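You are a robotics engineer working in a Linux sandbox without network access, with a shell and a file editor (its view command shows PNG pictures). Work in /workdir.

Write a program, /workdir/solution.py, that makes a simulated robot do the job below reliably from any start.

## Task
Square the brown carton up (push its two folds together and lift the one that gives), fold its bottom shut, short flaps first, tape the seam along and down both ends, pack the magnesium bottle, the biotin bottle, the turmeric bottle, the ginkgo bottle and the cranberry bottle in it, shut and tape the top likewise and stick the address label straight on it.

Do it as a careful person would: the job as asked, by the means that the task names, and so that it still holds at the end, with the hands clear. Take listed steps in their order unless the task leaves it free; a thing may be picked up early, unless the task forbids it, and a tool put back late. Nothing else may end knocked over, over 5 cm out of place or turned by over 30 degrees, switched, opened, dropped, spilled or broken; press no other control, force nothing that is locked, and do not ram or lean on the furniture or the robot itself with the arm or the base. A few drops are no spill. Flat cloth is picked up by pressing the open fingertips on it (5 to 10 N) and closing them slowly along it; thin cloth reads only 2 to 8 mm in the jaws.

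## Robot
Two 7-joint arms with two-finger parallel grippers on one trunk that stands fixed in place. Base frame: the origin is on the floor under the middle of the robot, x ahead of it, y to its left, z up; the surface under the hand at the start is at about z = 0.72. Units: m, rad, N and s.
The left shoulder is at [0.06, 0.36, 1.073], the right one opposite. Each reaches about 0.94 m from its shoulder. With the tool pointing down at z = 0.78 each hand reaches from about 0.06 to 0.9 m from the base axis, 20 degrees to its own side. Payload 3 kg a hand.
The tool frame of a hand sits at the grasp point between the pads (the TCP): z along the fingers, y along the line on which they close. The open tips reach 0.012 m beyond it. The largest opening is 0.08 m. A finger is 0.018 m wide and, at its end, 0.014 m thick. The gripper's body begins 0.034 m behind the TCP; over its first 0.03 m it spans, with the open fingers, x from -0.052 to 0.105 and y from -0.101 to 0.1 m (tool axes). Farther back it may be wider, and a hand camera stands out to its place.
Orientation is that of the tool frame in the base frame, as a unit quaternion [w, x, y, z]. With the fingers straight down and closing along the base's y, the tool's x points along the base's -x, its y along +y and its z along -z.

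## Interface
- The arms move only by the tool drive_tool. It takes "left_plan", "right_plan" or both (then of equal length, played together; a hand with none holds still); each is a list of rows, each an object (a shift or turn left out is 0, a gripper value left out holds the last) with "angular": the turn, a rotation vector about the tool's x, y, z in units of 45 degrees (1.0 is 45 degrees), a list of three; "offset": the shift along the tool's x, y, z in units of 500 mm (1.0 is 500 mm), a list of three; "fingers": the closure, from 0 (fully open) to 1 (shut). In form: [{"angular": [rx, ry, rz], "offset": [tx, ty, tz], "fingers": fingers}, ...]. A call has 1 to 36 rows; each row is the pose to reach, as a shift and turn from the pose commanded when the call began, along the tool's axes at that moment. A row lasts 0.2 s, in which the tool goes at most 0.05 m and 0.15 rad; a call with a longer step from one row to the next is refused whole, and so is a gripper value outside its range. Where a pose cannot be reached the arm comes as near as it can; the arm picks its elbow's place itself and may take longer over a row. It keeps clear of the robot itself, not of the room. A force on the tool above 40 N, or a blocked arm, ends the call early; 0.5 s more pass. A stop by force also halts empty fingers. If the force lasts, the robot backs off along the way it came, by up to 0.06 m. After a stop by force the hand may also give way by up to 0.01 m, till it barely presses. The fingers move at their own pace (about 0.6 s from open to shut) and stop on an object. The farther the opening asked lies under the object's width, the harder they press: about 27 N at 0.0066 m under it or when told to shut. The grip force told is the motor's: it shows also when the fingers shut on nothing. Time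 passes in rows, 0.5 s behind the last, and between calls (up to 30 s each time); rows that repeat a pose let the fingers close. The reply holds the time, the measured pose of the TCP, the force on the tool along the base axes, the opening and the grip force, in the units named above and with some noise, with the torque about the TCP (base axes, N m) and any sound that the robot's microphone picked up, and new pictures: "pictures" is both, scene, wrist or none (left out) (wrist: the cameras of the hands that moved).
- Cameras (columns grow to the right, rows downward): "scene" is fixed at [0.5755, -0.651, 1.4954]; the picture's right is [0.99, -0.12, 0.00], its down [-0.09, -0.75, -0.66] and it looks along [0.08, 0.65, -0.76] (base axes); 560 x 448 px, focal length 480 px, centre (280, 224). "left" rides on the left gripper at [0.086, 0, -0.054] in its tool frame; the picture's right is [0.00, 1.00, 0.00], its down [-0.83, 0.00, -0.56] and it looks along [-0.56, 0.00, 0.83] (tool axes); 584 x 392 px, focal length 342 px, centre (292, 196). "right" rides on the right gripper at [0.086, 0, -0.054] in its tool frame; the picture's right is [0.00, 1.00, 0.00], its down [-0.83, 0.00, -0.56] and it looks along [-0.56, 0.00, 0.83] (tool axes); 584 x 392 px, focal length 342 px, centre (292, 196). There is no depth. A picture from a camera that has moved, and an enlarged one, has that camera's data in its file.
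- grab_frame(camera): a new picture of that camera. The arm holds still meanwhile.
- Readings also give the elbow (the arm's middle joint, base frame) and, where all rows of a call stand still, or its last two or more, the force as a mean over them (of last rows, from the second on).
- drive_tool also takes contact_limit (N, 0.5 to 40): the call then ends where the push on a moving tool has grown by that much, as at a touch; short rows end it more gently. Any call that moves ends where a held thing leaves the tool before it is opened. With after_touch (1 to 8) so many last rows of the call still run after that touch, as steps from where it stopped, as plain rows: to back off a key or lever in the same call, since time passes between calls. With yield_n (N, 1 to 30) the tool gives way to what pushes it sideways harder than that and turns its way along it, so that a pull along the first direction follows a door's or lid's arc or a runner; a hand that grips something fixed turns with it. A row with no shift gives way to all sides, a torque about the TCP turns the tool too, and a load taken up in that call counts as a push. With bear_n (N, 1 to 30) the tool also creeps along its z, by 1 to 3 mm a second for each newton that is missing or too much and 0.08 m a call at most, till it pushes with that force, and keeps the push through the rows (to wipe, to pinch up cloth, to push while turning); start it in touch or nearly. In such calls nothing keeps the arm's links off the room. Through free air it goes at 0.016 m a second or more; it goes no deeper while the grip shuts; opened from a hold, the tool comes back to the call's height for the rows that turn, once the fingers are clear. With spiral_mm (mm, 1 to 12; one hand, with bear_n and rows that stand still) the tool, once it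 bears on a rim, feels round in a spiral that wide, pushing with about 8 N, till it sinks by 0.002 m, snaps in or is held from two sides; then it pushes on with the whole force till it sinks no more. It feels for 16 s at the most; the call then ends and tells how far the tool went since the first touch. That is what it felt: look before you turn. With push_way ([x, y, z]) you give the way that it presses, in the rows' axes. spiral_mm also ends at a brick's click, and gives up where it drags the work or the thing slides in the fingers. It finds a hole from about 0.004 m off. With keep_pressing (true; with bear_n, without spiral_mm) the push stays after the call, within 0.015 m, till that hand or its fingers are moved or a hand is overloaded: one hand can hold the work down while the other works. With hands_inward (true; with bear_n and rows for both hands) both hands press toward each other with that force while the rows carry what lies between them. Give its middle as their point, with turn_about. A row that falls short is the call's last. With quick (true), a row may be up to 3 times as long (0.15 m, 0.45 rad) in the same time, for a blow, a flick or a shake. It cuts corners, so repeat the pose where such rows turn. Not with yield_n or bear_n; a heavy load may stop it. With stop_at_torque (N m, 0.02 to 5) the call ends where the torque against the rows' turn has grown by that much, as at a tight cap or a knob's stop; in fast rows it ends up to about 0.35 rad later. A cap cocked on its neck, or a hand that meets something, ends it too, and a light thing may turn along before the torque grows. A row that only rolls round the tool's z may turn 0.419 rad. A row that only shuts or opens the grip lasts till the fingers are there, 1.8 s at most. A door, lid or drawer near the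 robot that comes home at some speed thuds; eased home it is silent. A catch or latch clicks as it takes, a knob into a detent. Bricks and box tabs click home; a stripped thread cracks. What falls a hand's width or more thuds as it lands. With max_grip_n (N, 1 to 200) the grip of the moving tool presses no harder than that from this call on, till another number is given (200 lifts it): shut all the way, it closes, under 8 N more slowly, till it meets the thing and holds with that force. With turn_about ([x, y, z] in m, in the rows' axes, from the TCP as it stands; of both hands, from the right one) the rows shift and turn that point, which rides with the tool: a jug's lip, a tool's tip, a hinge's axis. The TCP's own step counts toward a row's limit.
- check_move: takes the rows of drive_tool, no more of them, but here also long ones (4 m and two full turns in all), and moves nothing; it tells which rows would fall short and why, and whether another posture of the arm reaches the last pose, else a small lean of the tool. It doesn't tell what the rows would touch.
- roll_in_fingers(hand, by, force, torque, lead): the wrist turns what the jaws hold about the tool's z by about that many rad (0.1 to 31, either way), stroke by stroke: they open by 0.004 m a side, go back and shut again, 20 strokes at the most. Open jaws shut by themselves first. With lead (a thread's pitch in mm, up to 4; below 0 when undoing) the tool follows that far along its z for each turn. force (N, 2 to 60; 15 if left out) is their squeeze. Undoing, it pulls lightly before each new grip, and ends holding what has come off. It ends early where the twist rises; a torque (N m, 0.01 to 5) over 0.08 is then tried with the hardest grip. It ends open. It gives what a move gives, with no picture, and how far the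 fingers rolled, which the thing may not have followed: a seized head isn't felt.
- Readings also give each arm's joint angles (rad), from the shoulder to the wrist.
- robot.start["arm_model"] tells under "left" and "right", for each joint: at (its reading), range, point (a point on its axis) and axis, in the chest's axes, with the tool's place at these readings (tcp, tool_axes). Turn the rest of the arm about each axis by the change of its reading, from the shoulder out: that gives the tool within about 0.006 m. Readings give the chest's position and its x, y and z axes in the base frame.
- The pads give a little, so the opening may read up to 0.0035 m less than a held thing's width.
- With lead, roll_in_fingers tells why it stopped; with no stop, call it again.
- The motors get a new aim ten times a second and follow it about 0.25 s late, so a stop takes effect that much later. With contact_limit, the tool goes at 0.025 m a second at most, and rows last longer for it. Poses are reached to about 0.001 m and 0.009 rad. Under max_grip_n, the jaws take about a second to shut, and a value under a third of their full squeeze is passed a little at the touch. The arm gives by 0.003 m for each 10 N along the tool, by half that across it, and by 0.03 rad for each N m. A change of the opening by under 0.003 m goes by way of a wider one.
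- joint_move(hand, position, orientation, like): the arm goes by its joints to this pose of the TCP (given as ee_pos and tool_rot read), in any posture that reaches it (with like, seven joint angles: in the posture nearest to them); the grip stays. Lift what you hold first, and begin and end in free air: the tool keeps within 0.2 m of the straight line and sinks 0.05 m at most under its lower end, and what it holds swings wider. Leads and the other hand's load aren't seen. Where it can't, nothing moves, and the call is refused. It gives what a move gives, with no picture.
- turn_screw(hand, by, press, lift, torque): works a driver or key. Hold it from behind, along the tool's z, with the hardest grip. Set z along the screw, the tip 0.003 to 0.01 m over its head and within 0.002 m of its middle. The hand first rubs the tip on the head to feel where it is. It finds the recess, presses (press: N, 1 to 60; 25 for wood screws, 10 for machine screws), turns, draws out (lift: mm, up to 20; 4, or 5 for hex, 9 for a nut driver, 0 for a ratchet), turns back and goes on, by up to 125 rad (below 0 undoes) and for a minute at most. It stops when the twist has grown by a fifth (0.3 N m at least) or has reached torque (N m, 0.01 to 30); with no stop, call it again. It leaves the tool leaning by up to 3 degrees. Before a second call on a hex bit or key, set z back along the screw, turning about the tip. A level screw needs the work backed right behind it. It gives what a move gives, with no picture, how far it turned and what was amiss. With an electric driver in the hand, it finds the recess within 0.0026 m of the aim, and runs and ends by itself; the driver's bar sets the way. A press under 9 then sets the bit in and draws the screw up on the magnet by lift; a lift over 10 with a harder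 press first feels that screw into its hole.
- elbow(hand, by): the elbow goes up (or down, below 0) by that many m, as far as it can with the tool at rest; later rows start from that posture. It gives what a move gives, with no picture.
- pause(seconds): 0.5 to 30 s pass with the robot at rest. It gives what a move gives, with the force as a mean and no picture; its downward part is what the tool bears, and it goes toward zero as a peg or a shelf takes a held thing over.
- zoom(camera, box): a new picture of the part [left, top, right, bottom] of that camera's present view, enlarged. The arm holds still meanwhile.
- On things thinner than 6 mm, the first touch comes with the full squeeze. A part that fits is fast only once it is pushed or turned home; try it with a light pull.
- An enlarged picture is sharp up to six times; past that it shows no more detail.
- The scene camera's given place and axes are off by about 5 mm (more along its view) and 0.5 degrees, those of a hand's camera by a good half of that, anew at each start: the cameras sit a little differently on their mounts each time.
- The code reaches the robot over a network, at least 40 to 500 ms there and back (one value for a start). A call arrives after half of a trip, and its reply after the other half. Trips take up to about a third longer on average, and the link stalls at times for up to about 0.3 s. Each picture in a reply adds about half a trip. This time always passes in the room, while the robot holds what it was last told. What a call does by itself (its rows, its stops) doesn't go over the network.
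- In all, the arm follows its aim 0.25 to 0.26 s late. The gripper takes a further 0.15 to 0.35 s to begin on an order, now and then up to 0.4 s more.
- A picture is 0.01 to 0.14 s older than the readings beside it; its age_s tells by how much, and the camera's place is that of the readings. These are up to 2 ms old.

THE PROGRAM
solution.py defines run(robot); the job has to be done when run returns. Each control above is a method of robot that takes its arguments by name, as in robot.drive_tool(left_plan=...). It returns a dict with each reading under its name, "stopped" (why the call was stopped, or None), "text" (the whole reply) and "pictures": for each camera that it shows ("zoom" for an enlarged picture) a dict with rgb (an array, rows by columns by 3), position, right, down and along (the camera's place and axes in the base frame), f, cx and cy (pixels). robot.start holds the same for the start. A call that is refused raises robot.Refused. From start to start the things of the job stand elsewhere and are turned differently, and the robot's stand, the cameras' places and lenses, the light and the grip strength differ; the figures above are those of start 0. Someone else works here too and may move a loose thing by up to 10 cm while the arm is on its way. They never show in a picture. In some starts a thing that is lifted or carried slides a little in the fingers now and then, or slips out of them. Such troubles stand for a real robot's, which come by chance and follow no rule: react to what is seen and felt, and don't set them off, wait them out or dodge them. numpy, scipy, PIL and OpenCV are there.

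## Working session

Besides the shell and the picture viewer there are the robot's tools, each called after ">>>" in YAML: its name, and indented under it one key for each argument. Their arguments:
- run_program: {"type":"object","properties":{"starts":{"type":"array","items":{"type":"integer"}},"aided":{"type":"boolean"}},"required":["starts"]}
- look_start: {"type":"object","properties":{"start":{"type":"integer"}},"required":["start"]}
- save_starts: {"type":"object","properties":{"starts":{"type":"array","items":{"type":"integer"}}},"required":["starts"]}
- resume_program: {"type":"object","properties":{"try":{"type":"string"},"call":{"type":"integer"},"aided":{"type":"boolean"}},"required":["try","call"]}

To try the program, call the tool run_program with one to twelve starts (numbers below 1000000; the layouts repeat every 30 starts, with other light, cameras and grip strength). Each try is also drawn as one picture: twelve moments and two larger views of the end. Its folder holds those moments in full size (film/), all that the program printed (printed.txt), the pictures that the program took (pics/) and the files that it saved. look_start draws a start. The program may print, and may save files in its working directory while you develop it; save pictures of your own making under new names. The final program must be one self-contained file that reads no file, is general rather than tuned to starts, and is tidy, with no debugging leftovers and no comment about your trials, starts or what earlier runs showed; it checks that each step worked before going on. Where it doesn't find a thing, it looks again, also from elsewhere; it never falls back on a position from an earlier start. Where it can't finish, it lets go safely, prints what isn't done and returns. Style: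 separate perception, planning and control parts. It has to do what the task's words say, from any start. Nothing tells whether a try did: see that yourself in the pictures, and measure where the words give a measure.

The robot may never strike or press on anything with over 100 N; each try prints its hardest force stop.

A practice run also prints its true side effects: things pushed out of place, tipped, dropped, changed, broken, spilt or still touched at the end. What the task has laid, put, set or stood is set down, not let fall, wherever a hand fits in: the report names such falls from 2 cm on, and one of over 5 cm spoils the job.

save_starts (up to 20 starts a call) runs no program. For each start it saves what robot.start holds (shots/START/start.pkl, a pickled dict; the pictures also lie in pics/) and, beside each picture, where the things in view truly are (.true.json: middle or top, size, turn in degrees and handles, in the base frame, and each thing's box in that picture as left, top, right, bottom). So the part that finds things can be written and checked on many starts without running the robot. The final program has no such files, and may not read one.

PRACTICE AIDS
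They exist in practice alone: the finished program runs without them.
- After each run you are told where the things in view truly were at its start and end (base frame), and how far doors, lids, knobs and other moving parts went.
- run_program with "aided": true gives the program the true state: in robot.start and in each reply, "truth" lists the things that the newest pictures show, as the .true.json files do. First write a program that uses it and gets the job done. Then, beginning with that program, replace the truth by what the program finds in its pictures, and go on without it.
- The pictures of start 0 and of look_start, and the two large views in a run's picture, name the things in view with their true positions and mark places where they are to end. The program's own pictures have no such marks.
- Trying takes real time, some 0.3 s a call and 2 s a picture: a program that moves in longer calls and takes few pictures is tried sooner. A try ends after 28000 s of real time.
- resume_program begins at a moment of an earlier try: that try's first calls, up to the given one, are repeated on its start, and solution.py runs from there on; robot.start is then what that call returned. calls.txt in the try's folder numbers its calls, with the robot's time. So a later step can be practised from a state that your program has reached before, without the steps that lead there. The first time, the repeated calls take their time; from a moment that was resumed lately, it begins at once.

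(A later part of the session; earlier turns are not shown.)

```bash
cd /workdir; cat dev/src/20_planning.py dev/src/30_control.py
```

```text
# ======================================================================================== planning
# These functions only compute poses of the hands. Most work in a frame of the carton.

HIGH, CARRY_HEIGHT, CARTON_FLOOR = 1.12, 0.95, TABLE + 0.0075
SHOULDER = {hand: vec(0.06, 0.36 * SIDE[hand]) for hand in HANDS}
CAMERA_IN_TOOL = Pose(vec(0.086, 0, -0.054), axes(vec(-0.56, 0, 0.83), Y))
ROLLER_IN_TOOL, ROLLER_RADIUS = vec(-0.1725, -0.031, 0.003), 0.012

# Arm postures, as joint angles, for the kinds of work.
POSTURES = {
    "down": {"left": (0.3, 0.4, 0.2, 1.8, 0.0, 1.0, 0.5), "right": (0.0, 0.5, 0.0, 1.7, 0.0, 1.0, 0.0)},
    "from the side": {"left": (0.08, 0.46, 0.17, 1.82, 1.38, 1.12, 0.94), "right": (-0.65, 0.51, 0.53, 1.82, 0.99, 1.34, 0.93)},
    "against the sides": {"left": (0.04, 0.66, 0.41, 1.99, 1.78, 0.97, 0.0), "right": (-0.67, 0.64, 0.63, 2.17, 1.27, 1.1, 0.07)},
    "across": {"left": (0.46, 0.77, 0.43, 1.27, -0.32, 1.17, -0.66), "right": (-0.3, 0.7, 0.3, 1.6, 0.2, 1.0, -1.5)},
    "level pinch": {"left": (1.13, 1.08, 0.05, 1.74, -1.98, 1.49, 1.27)},
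    "upright pinch": {"left": (0.86, 0.77, 0.08, 1.86, -2.18, 1.31, -0.45)},
    "forward": {"left": (0.04, 0.8, 0.24, 1.6, -2.0, 0.4, 0.4)},
    "looking back": {"left": (0.5, 0.1, 0.3, 1.9, -0.2, 1.0, 0.5), "right": (-0.1, 0.6, 0.5, 1.4, -0.5, 1.0, -2.6)},
}


def pointing(heading, dip):
    """Fingers level at this heading, then dipped; the hand's camera is on top, and ahead once they point down."""
    return turn(Z, heading) @ turn(Y, dip) @ axes(X, Z)


def from_side(hand, dip):
    return pointing(-90 * SIDE[hand], dip)


def tip_at(point, R, gap=None, edge=0.0):
    """The pose that puts the fingers' end at a point: its edge on the camera's side (1) or the other one (-1)."""
    return Pose(point - R @ vec(0.009 * edge, 0, 0.012), R, gap)


def looking(eye, target):
    """The pose in which the hand's camera is at eye and looks at the target, with the fingers beyond it."""
    along = unit(target - eye)
    return (Pose(eye, axes(along, np.cross(Z, along))) @ CAMERA_IN_TOOL.inverse()).opened(0.08)


def carton_viewpoints(carton, wide):
    middle = carton_frame(carton).p
    back, out = (0.18, 0.33) if wide else (0.22, 0.22)
    height = (1.19 if carton["stance"] == UPSIDE_DOWN else 1.15) + 0.04 * wide
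    return {hand: looking(vec(middle[0] - back, middle[1] + out * SIDE[hand], height), middle) for hand in HANDS}


def side_viewpoint(hand, carton):
    middle = carton_frame(carton).p
    return looking(vec(0.44, middle[1] + 0.38 * SIDE[hand], 1.16), middle)


def seam_viewpoints(carton):
    """From where the right camera sees the seam with its far end, and the left one with its near end."""
    rim = rim_frame(carton)
    return {"right": rim @ Pose(vec(0.17, -0.04, 0.12), pointing(0, 72), 0.08),
            "left": looking(rim.point(vec(-0.27, 0.1, 0.24)), rim.point(vec(-0.03, 0, -0.02)))}


def viewpoints(hand, near):
    """Places for a camera with what to look at: around the place where a thing was, then all over the table."""
    targets = [vec(near["x"], near["y"], TABLE)] if near else []
    targets += [vec(0.75, y * SIDE[hand], TABLE) for y in (0.38, 0.15, -0.05)]
    return [(vec(min(target[0] - 0.22, 0.64), target[1] + aside, 1.1), target) for target in targets for aside in (0.1, -0.1)]


def within(frame, path):
    return [frame @ pose for pose in path]


def half_turned(carton):
    """The same standing carton, described from its other end."""
    flaps = dict(zip(FLAPS, (carton[name] for name in FLAPS[2:] + FLAPS[:2])))
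    return {**carton, **flaps, "yaw": wrap(carton["yaw"] + 180)}


def astray(thing, goal, reach, angle):
    return np.hypot(thing["x"] - goal["x"], thing["y"] - goal["y"]) > reach or abs(wrap(thing["yaw"] - goal["yaw"])) > angle


def carry_frames(carton, goal, lift=0.0, count=12):
    """Frames of the carton on its way to the goal frame, its lowest corner so far above the table."""
    start = carton_frame(carton)
    corners, spin = start.local(np.vstack(carton_shape(carton))), rotation_between(start.R, goal.R)
    frames = []
    for k in np.linspace(0, 1, count + 1):
        frame = Pose(start.p + k * (goal.p - start.p), start.R @ Rotation.from_rotvec(k * spin).as_matrix())
        frames.append(frame.moved((TABLE + lift - frame.point(corners)[:, 2].min()) * Z))
    return frames + [goal]


def flap_pinch(carton, goal):
    """In the carton's frame: the left hand pinching the more upright long flap, to slide the carton to the goal."""
    name = "left" if abs(carton["left"]) < abs(carton["right"]) + 10 else "right"
    out, z = on_flap(carton[name], 0.059, SIDE_WALL, 0)
    midway = carton["yaw"] + wrap(goal["yaw"] - carton["yaw"]) / 2
    heading = min((0, 180), key=lambda turned: abs(wrap(turned + midway - 80)))
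    return Pose(vec(0, SIDE[name] * out, WALL / 2 + z), pointing(heading, 90), 0.03)


# ------------------------------------------------------------------------------- room on the table

def flat_spot(table_edge, bottles):
    """Where the flat carton is squared up: its bottom flaps out over the table's edge, clear of the bottles."""
    x = table_edge + 0.083
    nearest = min([place["y"] for place in bottles.values() if place["x"] < x + 0.17], default=1.0)
    return {"x": x, "y": min(-0.1, nearest - 0.215), "yaw": 0.0}


def standing_spot(table_edge, bottles, stance, folded):
    """Where the squared carton stands: across for folding its bottom in, lengthwise for all that follows."""
    nearest = min([place["y"] for place in bottles.values() if place["x"] < table_edge + 0.24], default=1.0)
    y = min(-0.122, nearest - 0.19)
    if stance == UPRIGHT:
        return {"x": table_edge + 0.083, "y": y, "yaw": 0.0}
    return {"x": table_edge + 0.112, "y": y, "yaw": 0.0} if folded else {"x": table_edge + 0.134, "y": y, "yaw": -90.0}


def in_the_way(place):
    """Whether a bottle stands where the carton will be handled, or too far off to be packed from there."""
    return place["y"] < 0.06 or np.linalg.norm(vec(place["x"], place["y"]) - SHOULDER["left"]) > 0.81


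def bottle_spot(others, bare, table_edge):
    """A place on the bare table, to the left of the carton, that is well away from the other bottles."""
    x, y = np.meshgrid(MAP_X, MAP_Y, indexing="ij")
    room = np.min([np.hypot(x - place["x"], y - place["y"]) for place in others] + [np.full(x.shape, 0.1)], axis=0)
    fitting = (x > table_edge + 0.045) & (x < 0.78) & (y > 0.11) & (y < 0.28)
    return best_place((fitting * (room + 0.05 * bare))[None])[0]


def gun_spot(gun, carton, goal):
    """The nearest place at which the tape gun is clear of the flat carton's way and of the fingers at its fold."""
    outline = np.vstack([ring(GUN_ROLL_RADIUS, GUN_ROLL, 24), patch((-0.155, 0), (0.0, 0.0))]) @ np.eye(2, 3)
    frames = [place_of({name: carton[name] + k * (goal[name] - carton[name]) for name in goal}) for k in (0.4, 0.6, 0.8, 1)]

    def clear(place):
        for frame in frames:
            x, y, _ = frame.local(place_of(place).point(outline)).T
            if np.any((np.abs(x) < 0.14) & (y > -0.265) | (np.abs(x) < 0.04) & (y > -0.3)):
                return False
        return True

    shifts = sorted(patch((0, 0.08), (-0.08, 0), 0.005), key=np.linalg.norm)
    places = [{**gun, "x": gun["x"] + dx, "y": gun["y"] + dy} for dx, dy in shifts]
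    return next((place for place in places if clear(place)), places[-1])


# ------------------------------------------------------------------------------------ squaring up
# In the place of the lying carton: the middle of the wall on the table, z from the table's top.

def left_fold_pose(y, z, lean):
    return tip_at(vec(0, y, z), pointing(-90, 90 - lean), 0.0, 1)


def right_fold_pose(y, z, lean):
    return tip_at(vec(0, y, z), pointing(90, 90 - lean), 0.0, 1)


def folds_at(corner, left_fold, force):
    """The fingertips at both folds with the carton opened so far, squeezing with about this force."""
    lean = np.interp(corner, (20, 50), (7, 28))
    height = max(0.0037, 0.018 * sin(lean) + 0.0015)
    left = left_fold - 0.5 * (height - 0.0037) * cos(corner) / sin(corner) - 0.0006 * force
    right = left_fold - LENGTH - WIDTH * cos(corner) + 0.0006 * force
    return left_fold_pose(left, height, lean), right_fold_pose(right, 0.0075 + WIDTH * sin(corner), 10)


def overbend_pose(corner):
    """The right fingertip on the rising wall."""
    radius, sag = np.interp(corner, (90, 110), (WIDTH, 0.135)), np.interp(corner, (90, 110), (0.015, 0))
    return right_fold_pose(-LENGTH / 2 - radius * cos(corner) - CARD * sin(corner),
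                           CARD + radius * sin(corner) - CARD * cos(corner) - sag, 0)


LYING_PINCH = Pose(vec(-0.112, -0.034, 0.002), axes(X, Y))


# --------------------------------------------------------------------------------------- the flaps
# In the rim's frame.

def on_flap(angle, radius, wall, proud=CARD):
    """How far out from the middle and how high a point of a flap's outer face is."""
    return wall - radius * sin(angle) + proud * cos(angle), radius * cos(angle) + proud * sin(angle)


def pinch_fold(hand, deep):
    """Fold a short flap down with one finger and, holding it, draw the far long flap over it with the other.

    The carton stands across, and the frame's x points to that long flap. The light carton stays where it is because
    the long flap is squeezed toward the finger that presses. A deep fold needs the flap to lean inward already.
    Gives the ways in, down, shut and out.
    """
    side = SIDE[hand]
    inset = 0.092 if deep else 0.056

    def pose(out, z, roll=30, gap=0.08):
        R = turn(Y, -roll) @ from_side(hand, 14)
        return tip_at(vec(SIDE_WALL - inset, side * out, z), R, gap, -1).moved((gap / 2 + 0.014) * vec(cos(roll), 0, sin(roll)))

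    arc = [on_flap(angle, 0.033, END_WALL) for angle in np.linspace(0, 90, 10)]
    out, low = END_WALL - 0.033, -0.0095
    if deep:
        stages = [(30, 0.076), (30, 0.072), (30, 0.068), (30, 0.064), (30, 0.06), (29, 0.056), (28, 0.052), (26, 0.048),
                  (24, 0.044)] + [(roll, 0.04) for roll in range(21, -1, -3)]
    else:
        stages = [(30, gap) for gap in np.arange(0.076, 0.015, -0.004)]
    shut = [pose(out, low, *stage) for stage in stages + stages[-2:2:-1]]
    return ([pose(arc[0][0] + back, arc[0][1] - SHORT_DROP) for back in (0.05, 0.015)],
            [pose(y, z - SHORT_DROP) for y, z in arc] + [pose(out, low)], shut,
            [pose(out, 0.008, gap=0.064), pose(END_WALL + 0.04, 0.008, gap=0.064)])


def long_flap_push(hand, angle):
    """Both fingertips of a hand against a standing long flap."""
    out, z = on_flap(angle, 0.048, SIDE_WALL)
    return tip_at(vec(0, SIDE[hand] * (out + 0.018 * max(0, sin(30 - angle))), z), from_side(hand, 30), 0.07, -1)


def long_flap_spread(hand, angle):
    """The shut fingers inside a long flap that is bent outward so far."""
    side = SIDE[hand]
    R = pointing(90 * side, 90 + np.interp(angle, (40, 70), (15, 0)))
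    return tip_at(vec(0, side * (WIDTH / 2 + 0.058 * sin(angle)), 0.058 * cos(angle)), R, 0.0, np.clip((90 - angle) / 17, -1, 1))


def long_flap_lift(hand, angle, x, gap):
    """The fingertips under a long flap that lies spread, and behind it as it is brought up and over."""
    R = from_side(hand, np.interp(angle, (-90, 0, 60), (20, 25, 35)))
    normal = vec(0, SIDE[hand] * cos(angle), sin(angle))
    out, z = on_flap(angle, 0.055, SIDE_WALL, CARD + 0.009 * abs(R[:, 0] @ normal))
    return tip_at(vec(x, SIDE[hand] * out, z), R, gap)


def short_flap_push(hand, end, angle, gap, radius):
    """The hand's finger behind the short flap at the far (1) or near (-1) end."""
    out, z = on_flap(angle, np.interp(angle, (30, 90), (0.06, radius)), END_WALL)
    return tip_at(vec(end * out + max(gap / 2, 0.014), SIDE[hand] * 0.04, z - SHORT_DROP), from_side(hand, 40), gap, -1)


def seam_hold(x, y, z):
    """The left hand astride the seam, a finger on each long flap."""
    return tip_at(vec(x, y, z), pointing(180, 110), 0.08, 1)


def seam_sweep(angle):
    """The left hand bringing the left long flap down with its left finger, to end astride the seam."""
    out, z = on_flap(angle, np.interp(angle, (0, 90), (0.055, 0.037)), SIDE_WALL)
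    return seam_hold(-0.05, out - 0.04, z)


def side_hold(z):
    """The left hand on the left long flap, out of the tape's way."""
    return tip_at(vec(0, 0.058, z), from_side("left", 25), 0.08, -1)


def side_squeeze(hand, clearance):
    """In the frame of the carton upside down: fingertips on a long wall, placed for tipping it over."""
    point = vec(-0.06, SIDE[hand] * (WIDTH / 2 + CARD + clearance), 0.029)
    return tip_at(point, turn(Y, -40) @ from_side(hand, 12), 0.04, 1)


# ------------------------------------------------------------------------------------------ taping
# In the frame of the lid's middle, seen in its plane of x and z.

def gun_pose(x, z, slant):
    """The roller at this point, the gun hanging straight down or slanted with its handle toward the robot."""
    R = turn(Y, -slant) @ np.column_stack([Z, X, Y])
    return Pose(vec(x, 0, z) - R @ ROLLER_IN_TOOL, R)


class TapePoint(NamedTuple):
    """The roller's middle, the direction (from x toward z) in which the carton bears it, the gun's slant, the force."""
    x: float
    z: float
    bearing: float
    slant: float
    force: float

    @property
    def normal(self):
        return vec(cos(self.bearing), 0, sin(self.bearing))

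    @property
    def give(self):
        """How far the arm yields there for each newton."""
        lever = np.linalg.norm(np.cross(gun_pose(0, 0, self.slant).p, self.normal))
        return 0.00025 + 0.022 * lever ** 2


def tape_path():
    """Up the far wall; round onto the seam; along the seam, clear of the ledge at its end, and down the near wall."""
    end, r, k, clear = LENGTH / 2 + CARD, ROLLER_RADIUS, 0.004, 0.006

    def corner(x, radius, bearings, slant, force):
        return [TapePoint(x + radius * cos(b), -k + radius * sin(b), b, slant, force) for b in bearings]

    up = [TapePoint(end + r, z, 0, 0, 5.5) for z in (-0.048, -0.048, -0.04, -0.03, -0.02, -0.011)]
    onto = (corner(end - k, r + k, (2, 20, 40, 60, 80), 0, 5.5)
            + [TapePoint(x, r, 90, 0, 7) for x in (0.098, 0.09, 0.075, 0.06, 0.045)])
    along = ([TapePoint(x, r, 90, np.interp(-x, (-0.045, 0.09), (0, 70)), 7) for x in np.linspace(0.045, -0.1, 9)]
             + corner(k - end, r + k + clear, (110, 135, 160), 70, 0) + [TapePoint(-end - r - clear, -0.01, 180, 70, 0)]
             + [TapePoint(-end - r, z, 180, 70, 6) for z in (-0.01, -0.015, -0.022, -0.03, -0.04, -0.05)])
    return up, onto, along


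# ------------------------------------------------------------------------------- bottles and label

# Places in the carton, in the order of packing: x, y, the hand's turn, and its lean away from the short flap.
PACKING = {"magnesium": (0.0, 0.0, -45, 0), "biotin": (0.05, -0.028, 0, 8), "turmeric": (0.05, 0.029, 0, 8),
           "ginkgo": (-0.05, -0.029, -180, 8), "cranberry": (-0.05, 0.029, -180, 8)}


def cap_grip(bottle, place, R):
    return Pose(vec(place["x"], place["y"], TABLE + bottle.height - 0.001), R)


def reaching(place):
    """How the left hand is turned to take a bottle from above; for a far one it points outward, camera up."""
    dx, dy = vec(place["x"], place["y"]) - SHOULDER["left"]
    distance = np.hypot(dx, dy)
    if distance < 0.78:
        return DOWN
    return pointing(np.degrees(np.arctan2(dy, dx)), np.interp(distance, (0.78, 0.83, 0.87), (80, 68, 58)))


def label_hand(dip):
    """Fingers pointing ahead and dipped, one above the other."""
    return axes(vec(cos(dip), 0, -sin(dip)), Y)


def label_pinch(label):
    """The pads close on the label's free end, in a plane through the line where it leaves the feeder."""
    R = label_hand(32)
    bend = vec(0.038 - LABEL_LENGTH / 2, 0, 0)
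    return place_of(label, label["z"]) @ Pose(bend - 0.034 * R[:, 2], R, 0.05)


def label_lay(slope, dip):
    """In the lid's frame: the label's far end rests on the lid and the label rises from there to the fingers."""
    R = label_hand(dip)
    return Pose(vec(0.05 - 0.075 * cos(slope), -0.03, 0.075 * sin(slope)) - 0.034 * R[:, 2], R)

# ========================================================================================= control


class Trouble(Exception):
    """A move did not go as planned; the step may be tried again."""


class GiveUp(Exception):
    """The job cannot be finished."""


class Arms:
    """Drives the two arms along poses given in the base frame."""

    def __init__(self, robot):
        self.robot = robot
        self.reply = robot.start
        self.aim = {hand: self.pose(hand) for hand in HANDS}
        self.sounds = []

    def pose(self, hand):
        w, x, y, z = self.reply[hand + "_tool_rot"]
        return Pose(np.array(self.reply[hand + "_ee_pos"], float), Rotation.from_quat([x, y, z, w]).as_matrix())

    def gap(self, hand):
        return self.reply[hand + "_finger_gap"]

    def force(self, hand):
        return np.array(self.reply.get(hand + "_mean force", self.reply[hand + "_wrist_force"]), float)

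    def move(self, step=0.04, swing=0.12, **arguments):
        """Lead one hand or both through their waypoints, in rows of at most step m and swing rad.

        Tells whether a touch that was asked for (contact_limit) ended the move.
        """
        ways = {hand: arguments.pop(hand) for hand in HANDS if hand in arguments}
        ways = {hand: [way] if isinstance(way, Pose) else list(way) for hand, way in ways.items()}
        rows = {hand: [] for hand in ways}
        here = dict(self.aim)
        for goals in zip(*ways.values()):
            legs = {hand: (here[hand], goal, rotation_between(here[hand].R, goal.R)) for hand, goal in zip(ways, goals)}
            count = max(max(np.linalg.norm(goal.p - start.p) / step, np.linalg.norm(spin) / swing)
                        for start, goal, spin in legs.values())
            count = max(1, int(np.ceil(count - 1e-6)))
            for hand, (start, goal, spin) in legs.items():
                rows[hand] += [Pose(start.p + k * (goal.p - start.p),
                                    start.R @ Rotation.from_rotvec(k * spin).as_matrix(), goal.gap)
                               for k in np.arange(1, count + 1) / count]
                here[hand] = goal
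        total = len(next(iter(rows.values())))
        return any(self._drive({hand: row[i:i + 36] for hand, row in rows.items()}, arguments)
                   for i in range(0, total, 36))

    def _drive(self, rows, options):
        plans = {hand + "_plan": [self._row(hand, pose) for pose in poses] for hand, poses in rows.items()}
        self.reply = self.robot.drive_tool(**plans, **options)
        self.sounds += [line for line in self.reply["text"].splitlines() if line.startswith("heard")]
        stopped = self.reply["stopped"]
        short = [hand for hand in rows if hand + " hand out of reach" in self.reply["text"]]
        for hand, poses in rows.items():
            led_astray = stopped or hand in short or "bear_n" in options
            self.aim[hand] = self.pose(hand) if led_astray else poses[-1].opened(None)
        if stopped:
            if "contact_limit" in options and "as much as was asked" in stopped:
                return True
            raise Trouble(stopped)
        for hand in short:
            if np.linalg.norm(self.aim[hand].p - rows[hand][-1].p) > 0.015:
                raise Trouble(f"the {hand} hand does not reach its goal")
        return False

    def _row(self, hand, pose):
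        start = self.aim[hand]
        row = {"offset": (start.local(pose.p) / 0.5).tolist(),
               "angular": (rotation_between(start.R, pose.R) / (np.pi / 4)).tolist()}
        if pose.gap is not None:
            row["fingers"] = float(np.clip(1 - pose.gap / 0.08, 0, 1))
        return row

    def shift(self, hand, shift, **options):
        return self.move(**{hand: self.aim[hand].moved(shift)}, **options)

    def grip(self, hand, gap, **options):
        self.move(**{hand: self.aim[hand].opened(gap)}, **options)
        return self.gap(hand)

    def press(self, hand, force, rows=5):
        """Bear straight down with this force and keep doing so while the other hand works."""
        here = self.aim[hand]
        self.move(**{hand: [here] * rows}, bear_n=force, push_way=(-Z @ here.R).tolist(), keep_pressing=True)

    def heard(self, sound):
        """Whether there was such a sound since this was last asked."""
        sounds, self.sounds = self.sounds, []
        return any(sound in line for line in sounds)

    def lean_on(self, hand, way, force):
        """Set a hand down gently at the end of its way, and keep bearing down there."""
        self.move(**{hand: way[:-1] + [way[-1].moved(0.018 * Z)]})
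        self.move(**{hand: way[-1].moved(-0.002 * Z)}, step=0.005, contact_limit=6)
        self.press(hand, force, 8)

    def weigh(self, hand, seconds=0.6):
        self.reply = self.robot.pause(seconds=seconds)
        return self.force(hand)

    def settle(self, **goals):
        """Go to these poses and take out what the arms miss them by; gives what had to be added to each."""
        self.move(**goals, step=0.005)
        for _ in range(2):
            self.move(**{hand: self.aim[hand].moved(0.7 * (goal.p - self.pose(hand).p)) for hand, goal in goals.items()})
        return {hand: self.aim[hand].p - goal.p for hand, goal in goals.items()}

    def rise(self, height):
        """Lift the hands that are lower than this."""
        low = {hand: pose.at_height(height) for hand, pose in self.aim.items() if pose.p[2] < height - 0.005}
        if low:
            self.move(**low)

    def repose(self, hand, pose, posture):
        """Go to a pose in free air by the joints, ending near the named posture."""
        x, y, z, w = Rotation.from_matrix(pose.R).as_quat().tolist()
        try:
            self.reply = self.robot.joint_move(hand=hand, position=pose.p.tolist(), orientation=[w, x, y, z],
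                                               like=list(POSTURES[posture][hand]))
        except self.robot.Refused as refusal:
            raise Trouble(str(refusal)) from refusal
        self.aim[hand] = self.pose(hand)

    def picture(self, hand):
        return self.robot.grab_frame(camera=hand)["pictures"][hand]



class Roller:
    """Leads the roller of the tape gun, which the right hand holds, over the carton by feel."""

    def __init__(self, arms, lid, shift):
        self.arms, self.lid, self.shift = arms, lid, shift
        self.weight = None

    def pose(self, x, z, slant):
        return self.lid @ gun_pose(x, z, slant) @ self.shift.inverse()

    def place(self, hand_pose):
        return self.lid.local((hand_pose @ self.shift).point(ROLLER_IN_TOOL))

    def meet_wall(self, point):
        """Touch the far wall at this point; gives the trim, by which the hand has to be led off its plan."""
        arms = self.arms
        self.weight = arms.weigh("right", 1.0)
        miss = self.place(arms.pose("right")) - self.place(arms.aim["right"])
        if not arms.move(right=self.pose(point.x - 0.018, point.z, 0), step=0.003, contact_limit=2):
            raise Trouble("the tape gun did not meet the carton")
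        return vec(self.place(arms.pose("right"))[0] - point.x, 0, 0) - miss

    def follow(self, path, trim):
        """Roll along the path, mending the trim by the force with which the carton bears the roller."""
        first_trim = trim
        for point in path:
            on_a_face = point.force > 0 and point.bearing % 90 == 0
            for _ in range(7):
                sunk = trim - point.give * point.force * point.normal
                self.arms.move(right=self.pose(point.x, point.z, point.slant).moved(self.lid.R @ sunk), step=0.008, swing=0.06)
                excess = (self.arms.force("right") - self.weight) @ self.lid.R @ point.normal - point.force
                too_light = on_a_face and point.force + excess < 4.7
                may_sink = point.force > 0 and (first_trim - trim) @ point.normal < 0.022
                trim = trim + point.normal * np.clip((1.2 if too_light else 0.5) * point.give * excess, -0.002 * may_sink, 0.002)
                if not (too_light and may_sink):
                    break
            if on_a_face and point.force + excess < 1.5:
                raise Trouble("the roller has lost the carton")
        return trim
```

```bash
cd /workdir; sed -n 1,400p dev/src/40_job.py
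```

```text
# ========================================================================================= the job


class Job:
    """Looks at the carton, does the step that its state calls for, and looks again to see what came of it."""
    TRIES = 6

    def __init__(self, robot):
        self.arms = Arms(robot)
        self.cameras = {hand: Camera(hand) for hand in HANDS}
        self.carton = None
        self.expected = []
        self.table_edge = None
        self.bare_table = None
        self.bottles = {}
        self.gun = self.gun_home = self.gun_seat = self.label = None
        self.in_hand = dict.fromkeys(HANDS)
        self.sealed = set()
        self.packed = []
        self.labelled = False
        self.tries = Counter()

    def run(self):
        self.survey()
        self.work()

    def work(self):
        while True:
            try:
                self.look()
                step = self.next_step()
                if step is None:
                    return
                self.tries[step.__name__, self.carton["stance"]] += 1
                if self.tries[step.__name__, self.carton["stance"]] > self.TRIES:
                    raise GiveUp(f"the step '{step.__name__.replace('_', ' ')}' does not succeed")
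                step()
            except Trouble as trouble:
                print("Trying again:", trouble)
                self.tries["trouble"] += 1
                if self.tries["trouble"] > 12:
                    raise GiveUp(str(trouble)) from trouble
                self.back_off()

    def next_step(self):
        carton = self.carton
        less, more = sorted((carton["left"], carton["right"]))
        if carton["stance"] == LYING:
            if any(in_the_way(place) for place in self.bottles.values()):
                return self.make_room
            opened = carton["corner"] > 12
            if astray(carton, self.spot(), 0.009 + 0.025 * opened, 3 + 2 * opened) or carton["x"] > self.table_edge + 0.094:
                return self.draw_near
            return self.square_up if opened else self.push_folds
        if carton["stance"] == UPSIDE_DOWN:
            if "bottom" in self.sealed:
                return self.tip_over
            if less > 30:
                return self.seal
            if astray(carton, self.spot(), 0.025, 8):
                return self.slide
            return self.fold_bottom_in if more < 38 else self.fold_bottom_shut
        if carton["stance"] == ON_END:
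            return self.stand_upright
        if "top" in self.sealed:
            return None if self.labelled else self.stick_label
        if len(self.packed) < len(BOTTLES):
            if more > -70:
                return self.slide if not self.packed and more > -20 and astray(carton, self.spot(), 0.012, 5) else self.spread_flaps
            return self.pack
        if min(carton["far"], carton["near"]) > 55:
            return self.seal if less > 30 else self.shut_top
        return self.shut_top if more < -60 else self.spread_flaps

    def spot(self):
        """Where the carton belongs for the work that is due."""
        carton = self.carton
        if carton["stance"] == LYING:
            return flat_spot(self.table_edge, self.bottles)
        return standing_spot(self.table_edge, self.bottles, carton["stance"], max(carton["left"], carton["right"]) >= 38)

    # ------------------------------------------------------------------------------------- looking

    def view(self, hand):
        hands = {name: self.arms.pose(name).opened(self.arms.gap(name)) for name in HANDS}
        return View(self.arms.picture(hand), self.cameras[hand], hands)

    def views_from(self, **poses):
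        self.arms.move(**poses)
        return [self.view(hand) for hand in poses]

    def seek(self, name, find, hand, near):
        """Look for a thing from one place after another, beginning where it is thought to be."""
        views = []
        for eye, target in viewpoints(hand, near):
            self.come(hand, looking(eye, target), "down")
            views = views[-1:] + [self.view(hand)]
            found = find(views) if len(views) > 1 else None
            if found:
                return found
        raise GiveUp(f"the {name} is nowhere to be seen")

    def survey(self):
        front = self.views_from(left=Pose(vec(0.52, 0.1, 1.08), DOWN, 0.08), right=Pose(vec(0.5, -0.24, 1.08), DOWN, 0.08))
        above = self.views_from(left=Pose(vec(0.7, 0.1, 1.07), pointing(90, 90)), right=Pose(vec(0.7, -0.4, 1.07), pointing(-90, 90)))
        carton = find_flat_carton(front) or find_flat_carton(above)
        if carton is None:
            raise GiveUp("the flat carton is nowhere to be seen")
        self.carton = calibrate(self.cameras, carton, front + above)
        left = front[:1] + self.views_from(left=Pose(vec(0.7, 0.32, 1.05), pointing(90, 90)))
        self.table_edge = find_table_edge(above + left[1:])
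        self.bare_table = bare_table(left)
        self.label = find_label(left, LABEL_ON_FEEDER, np.arange(-60, 61, 4))
        self.gun = self.gun_home = find_gun([front[1], above[1]]) or self.seek("tape gun", find_gun, "right", None)
        for bottle in BOTTLES:
            self.bottles[bottle.name] = find_bottle(left, bottle) or self.seek_bottle(bottle, None)

    def seek_bottle(self, bottle, near):
        return self.seek(bottle.name + " bottle", lambda views: find_bottle(views, bottle), "left", near)

    def look(self):
        """Find the carton anew with both cameras, from a second pair of places if the first leaves doubt."""
        guesses = self.expected + [self.carton]
        self.part_hands()
        for wide in (False, True):
            poses = carton_viewpoints(guesses[0], wide)
            for hand, pose in poses.items():
                self.come(hand, pose, "down")
            if self.recognise([self.view(hand) for hand in HANDS], guesses):
                self.expected = []
                return
        raise Trouble("the carton cannot be made out")

    def recognise(self, views, guesses):
        carton, support = track_carton(views, guesses)
        if support > 0.6:
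            standing = carton["stance"] in (UPSIDE_DOWN, UPRIGHT)
            self.carton = half_turned(carton) if standing and abs(wrap(carton["yaw"] + 45)) > 90 else carton
        return support > 0.6

    def glance(self, *hands):
        """Bring the carton's state up to date from where these hands are; tells how far it has moved."""
        before = self.carton
        if not self.recognise([self.view(hand) for hand in hands], self.expected + [before]):
            raise Trouble("the carton cannot be made out")
        self.expected = []
        return np.hypot(self.carton["x"] - before["x"], self.carton["y"] - before["y"])

    def expect(self, **changes):
        self.expected.insert(0, {**self.carton, **changes})

    # -------------------------------------------------------------------------------------- moving

    def come(self, hand, pose, posture):
        """Bring a hand through the free air to a pose, by its joints if it has to turn far."""
        arms = self.arms
        if np.linalg.norm(rotation_between(arms.aim[hand].R, pose.R)) > 0.9:
            arms.repose(hand, pose.at_height(max(pose.p[2], HIGH - 0.04)), posture)
        arms.move(**{hand: [pose.at_height(max(pose.p[2], arms.aim[hand].p[2])), pose]})

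    def stand_by(self, hand):
        """Take a hand out of the other's way, to where its camera sees the carton."""
        self.come(hand, side_viewpoint(hand, self.carton), "down")

    def part_hands(self):
        """Lift the hands, and take each to its own side of the carton."""
        self.arms.rise(HIGH - 0.04)
        lacking = {hand: 0.13 - SIDE[hand] * (pose.p[1] - carton_frame(self.carton).p[1]) for hand, pose in self.arms.aim.items()}
        aside = {hand: self.arms.aim[hand].moved(SIDE[hand] * way * Y) for hand, way in lacking.items() if way > 0.02}
        if aside:
            self.arms.move(**aside)

    def back_off(self):
        """Put down or let go of what is held, and take the hands up and away."""
        arms = self.arms
        for hand in HANDS[::-1]:
            for action in (self.unload, self.withdraw):
                try:
                    action(hand)
                except Trouble as trouble:
                    print("While backing off:", trouble)
        arms.rise(HIGH - 0.04)

    def unload(self, hand):
        held = self.in_hand[hand]
        if held and self.arms.gap(hand) > 0.012:
            self.arms.shift(hand, 0.02 * Z)
            if held == "gun":
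                self.arms.move(right=self.arms.aim[hand].at_height(1.17))
                self.put_gun(self.gun)
            else:
                self.arms.move(left=self.arms.aim[hand].at_height(CARRY_HEIGHT))
                self.put_bottle(held)
        self.in_hand[hand] = None

    def withdraw(self, hand):
        arms = self.arms
        here = arms.aim[hand]
        if here.p[2] < HIGH - 0.06:
            if 0.001 < arms.gap(hand) < 0.02:
                arms.grip(hand, 0.03)
            arms.move(**{hand: here.moved(-0.06 * here.R[:, 2])}, step=0.02)

    def pinch(self, pose, posture, approach=0.05):
        """Close the left fingers on a flap."""
        self.come("left", pose.moved(-approach * pose.R[:, 2]), posture)
        self.arms.move(left=pose, step=0.02)
        if not 0.001 < self.arms.grip("left", 0.0) < 0.006:
            raise Trouble("the fingers did not catch the flap")

    def let_go_of_flap(self):
        if self.arms.gap("left") < 0.001:
            raise Trouble("the flap has slipped from the fingers")
        self.arms.grip("left", 0.03)
        self.arms.shift("left", 0.07 * Z)

    def carry_by_flap(self, *stations):
        """Bring the pinched carton into one stance and place after the other, and let go of it."""
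        grip = carton_frame(self.carton).inverse() @ self.arms.aim["left"]
        for start, goal in zip((self.carton, *stations), stations):
            self.expected.insert(0, goal)
            frames = carry_frames(start, carton_frame(goal), 0.003 * (start["stance"] == goal["stance"]))
            self.arms.move(left=[frame @ grip for frame in frames], step=0.02)
        self.let_go_of_flap()

    # ---------------------------------------------------------------------------------- squaring up

    def make_room(self):
        self.stand_by("right")
        for bottle in BOTTLES:
            if in_the_way(self.bottles[bottle.name]):
                self.move_bottle_aside(bottle)

    def draw_near(self):
        """Drag the lying carton to the table's edge under two fingertips."""
        arms, goal = self.arms, self.spot()
        aside = gun_spot(self.gun, self.carton, goal)
        if astray(self.gun, aside, 0.002, 1):
            self.stand_by("left")
            self.take_gun()
            self.put_gun(aside)
            return
        corner = self.carton["corner"]
        touch = tip_at(vec(0, -WIDTH * cos(corner) * (0.5 if corner < 12 else 1), 2 * CARD + WIDTH * sin(corner)), DOWN, 0.08)
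        start = place_of(self.carton) @ touch
        self.stand_by("left")
        self.come("right", start.moved(0.03 * Z), "down")
        arms.move(right=start.moved(0.002 * Z), step=0.01)
        arms.move(right=[arms.aim["right"]] * 5, bear_n=6)
        self.expect(**goal)
        arms.move(right=(place_of(goal) @ touch).at_height(arms.aim["right"].p[2]), step=0.01, swing=0.05, bear_n=6)
        arms.shift("right", 0.05 * Z)

    def push_folds(self):
        """Push the two folds together, lift the one that gives, and open the carton till it stays partly open."""
        arms, place = self.arms, place_of(self.carton)
        left, right = LENGTH / 2, -LENGTH / 2 - WIDTH
        starts = {"left": place @ left_fold_pose(left + 0.005, 0.0037, 7), "right": place @ right_fold_pose(right - 0.005, 0.009, 10)}
        for hand, pose in starts.items():
            self.come(hand, pose.at_height(0.95), "down")
        arms.move(**{hand: pose.moved(0.02 * Z) for hand, pose in starts.items()})
        trim = arms.settle(**starts)
        across = place.R[:, 1]

        def squeeze(inward, lift=0.0):
            arms.move(left=starts["left"].moved(trim["left"] - inward * across),
                      right=starts["right"].moved(trim["right"] + inward * across + lift * Z))
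            return (arms.force("left") - arms.force("right")) @ across / 2, (arms.pose("left").p - arms.pose("right").p) @ across

        for inward in np.arange(0.004, 0.015, 0.0012):
            force, span = squeeze(inward)
            if force > 7:
                break
        else:
            raise Trouble("the fingers did not meet the folds")
        for more, lift in ((0.0015, 0.01), (0.003, 0.02), (0.005, 0.02), (0.007, 0.02), (0.009, 0.022)):
            if span - squeeze(inward + more, lift)[1] > 0.0027:
                break
        if span - (arms.pose("left").p - arms.pose("right").p) @ across < 0.0015:
            raise Trouble("the fold did not rise")
        fold = place.local(arms.pose("left").point(vec(0.009, 0, 0.012)))[1]
        path = [folds_at(corner, fold - 0.0004 * (corner - 15), np.interp(corner, (20, 30, 50), (8, 5.5, 3.5)))
                for corner in range(20, 51, 5)]
        self.expect(corner=19.0, y=self.carton["y"] - 0.014)
        arms.move(**{hand: [(place @ poses[i]).moved(trim[hand]) for poses in path] for i, hand in enumerate(HANDS)},
                  step=0.005, swing=0.03)
        lowered = place @ right_fold_pose(fold - 0.014 - LENGTH - WIDTH * cos(18), CARD + WIDTH * sin(18), 10)
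        arms.move(right=lowered, step=0.008)
        arms.move(left=arms.aim["left"].moved(0.005 * across + 0.15 * Z), right=lowered.moved(-0.015 * across))

    def square_up(self):
        """Holding the carton by a flap, bend it past square till it springs back to square; then stand it up."""
        arms, place = self.arms, place_of(self.carton)
        self.stand_by("right")
        self.pinch((place @ LYING_PINCH).opened(0.03), "level pinch", 0.042)
        for _ in range(3):
            corner = self.carton["corner"]
            if corner > 82:
                break
            start = place @ overbend_pose(corner - 1)
            self.come("right", start.moved(-0.02 * place.R[:, 1]), "down")
            self.expect(corner=86.0)
            arms.move(right=[place @ overbend_pose(angle) for angle in np.linspace(corner, 132, 16)], step=0.02)
            for angle in np.arange(133.5, 143, 1.5):
                arms.move(right=place @ overbend_pose(angle))
                if np.linalg.norm(arms.force("right")) > 5:
                    break
            arms.move(right=[place @ overbend_pose(back) for back in np.linspace(angle, 70, 8)], step=0.02)
            arms.shift("right", -0.03 * place.R[:, 1] + 0.15 * Z)
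            self.stand_by("right")
            self.glance("right")
            place = place_of(self.carton)
        if self.carton["corner"] < 78:
            raise Trouble("the carton does not stay square")
        spot = standing_spot(self.table_edge, self.bottles, UPSIDE_DOWN, False)
        self.carry_by_flap(new_carton(UPSIDE_DOWN, **spot, corner=self.carton["corner"]))

    def slide(self):
        """Turn and shift the standing carton by an upright flap."""
        goal = {**self.carton, **self.spot()}
        if goal["left"] >= 38 and self.carton["yaw"] < -45:
            goal["yaw"] = -180.0
        self.stand_by("right")
        self.pinch(carton_frame(self.carton) @ flap_pinch(self.carton, goal), "across")
        self.carry_by_flap(goal)

    # ---------------------------------------------------------------------------------- the bottom

    def fold_bottom_in(self):
        """Fold the short flaps down, and a long one over them far enough to keep them there."""
        arms, deep = self.arms, self.carton["left"] > 20
        frame = rim_frame(self.carton) @ level(0, 0, 0, 90)
        ways = {hand: [within(frame, part) for part in pinch_fold(hand, deep)] for hand in HANDS}
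        for hand in HANDS:
            self.come(hand, ways[hand][0][0].moved(0.06 * SIDE[hand] * Y), "from the side")
        self.expect(far=85.0, near=85.0, left=45.0 if deep else 28.0)
        for part, step in enumerate((0.02, 0.006, 0.04, 0.01)):
            arms.move(**{hand: ways[hand][part] for hand in HANDS}, step=step)
            if part == 1 and min(arms.force(hand)[2] for hand in HANDS) < 3:
                raise Trouble("a short flap is not under the finger")

    def fold_bottom_shut(self):
        """Press the leaning long flap down, which pins the carton, and fold the other one over."""
        arms, rim = self.arms, rim_frame(self.carton)
        second, first = sorted(HANDS, key=self.carton.get)
        angles = {first: (20, 45, 62, 80, 97, 97, 97, 97, 95, 75, 55, 35, 15),
                  second: (-15, 0, 5, 5, 0, 30, 60, 80, 95, 75, 55, 35, 15)}
        ways = {hand: [rim @ long_flap_push(hand, angle) for angle in angles[hand]] for hand in HANDS}
        for hand in HANDS:
            self.come(hand, ways[hand][0].moved(vec(0, 0.05 * SIDE[hand], 0.03)), "from the side")
        arms.move(**{hand: way[0] for hand, way in ways.items()})
        self.expect(**{first: 52.0, second: 44.0})
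        arms.move(**ways, step=0.006)
        arms.move(**{hand: arms.aim[hand].moved(vec(0, 0.03 * SIDE[hand], 0.06)) for hand in HANDS})

    def tip_over(self):
        """Take the carton between both hands and lay it on its end, the open top toward the robot."""
        arms, frame = self.arms, carton_frame(self.carton)
        goal = new_carton(ON_END, self.table_edge + 0.148, -0.18, 0.0, 180 - self.carton["corner"])
        for hand in HANDS:
            self.come(hand, (frame @ side_squeeze(hand, 0.03)).moved(0.05 * Z), "against the sides")
        arms.move(**{hand: frame @ side_squeeze(hand, 0.015) for hand in HANDS})
        for clearance in np.arange(-0.003, -0.0125, -0.0015):
            arms.move(**{hand: frame @ side_squeeze(hand, clearance) for hand in HANDS}, step=0.004)
            if (arms.force("left") - arms.force("right")) @ frame.R[:, 1] / 2 > 8:
                break
        else:
            raise Trouble("the hands did not meet the carton")
        self.expected = [goal]
        frames = carry_frames(self.carton, carton_frame(goal) @ Pose(np.zeros(3), turn(Y, 180)), 0.01)
        arms.move(**{hand: [way @ side_squeeze(hand, clearance) for way in frames[:-1]] for hand in HANDS}, step=0.02)
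        arms.move(**{hand: [frames[-1] @ side_squeeze(hand, c) for c in (clearance, 0.004, 0.025)] for hand in HANDS}, step=0.005)

    def stand_upright(self):
        frame = carton_frame(self.carton)
        self.stand_by("right")
        self.pinch(frame @ Pose(vec(0, SIDE_WALL, WALL / 2 + 0.064), pointing(0, 90), 0.04), "upright pinch")
        upright = new_carton(UPRIGHT, self.table_edge + 0.135, -0.146, 0.0, self.carton["corner"])
        self.carry_by_flap(upright, {**upright, **standing_spot(self.table_edge, self.bottles, UPRIGHT, False)})

    # -------------------------------------------------------------------------------------- taping

    def take_gun(self):
        """Grip the handle with one finger against the roll, which braces the gun against twisting in the fingers."""
        arms = self.arms
        for _ in range(4):
            believed = self.gun
            grip = place_of(believed) @ GUN_GRIP
            self.come("right", grip.moved(0.05 * grip.R[:, 0] + 0.21 * Z).opened(0.08), "down")
            place = find_gun([self.view("right")])
            self.gun = place or self.seek("tape gun", find_gun, "right", believed)
            if place and not astray(place, believed, 0.015, 6):
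                break
        else:
            raise Trouble("the tape gun is not found from above")
        grip = place_of(self.gun) @ GUN_GRIP
        behind = grip.moved(0.013 * grip.R[:, 0])
        arms.move(right=[behind.moved(0.08 * Z).opened(0.05), behind.moved(0.025 * Z)])
        arms.settle(right=behind)
        arms.grip("right", 0.028)
```

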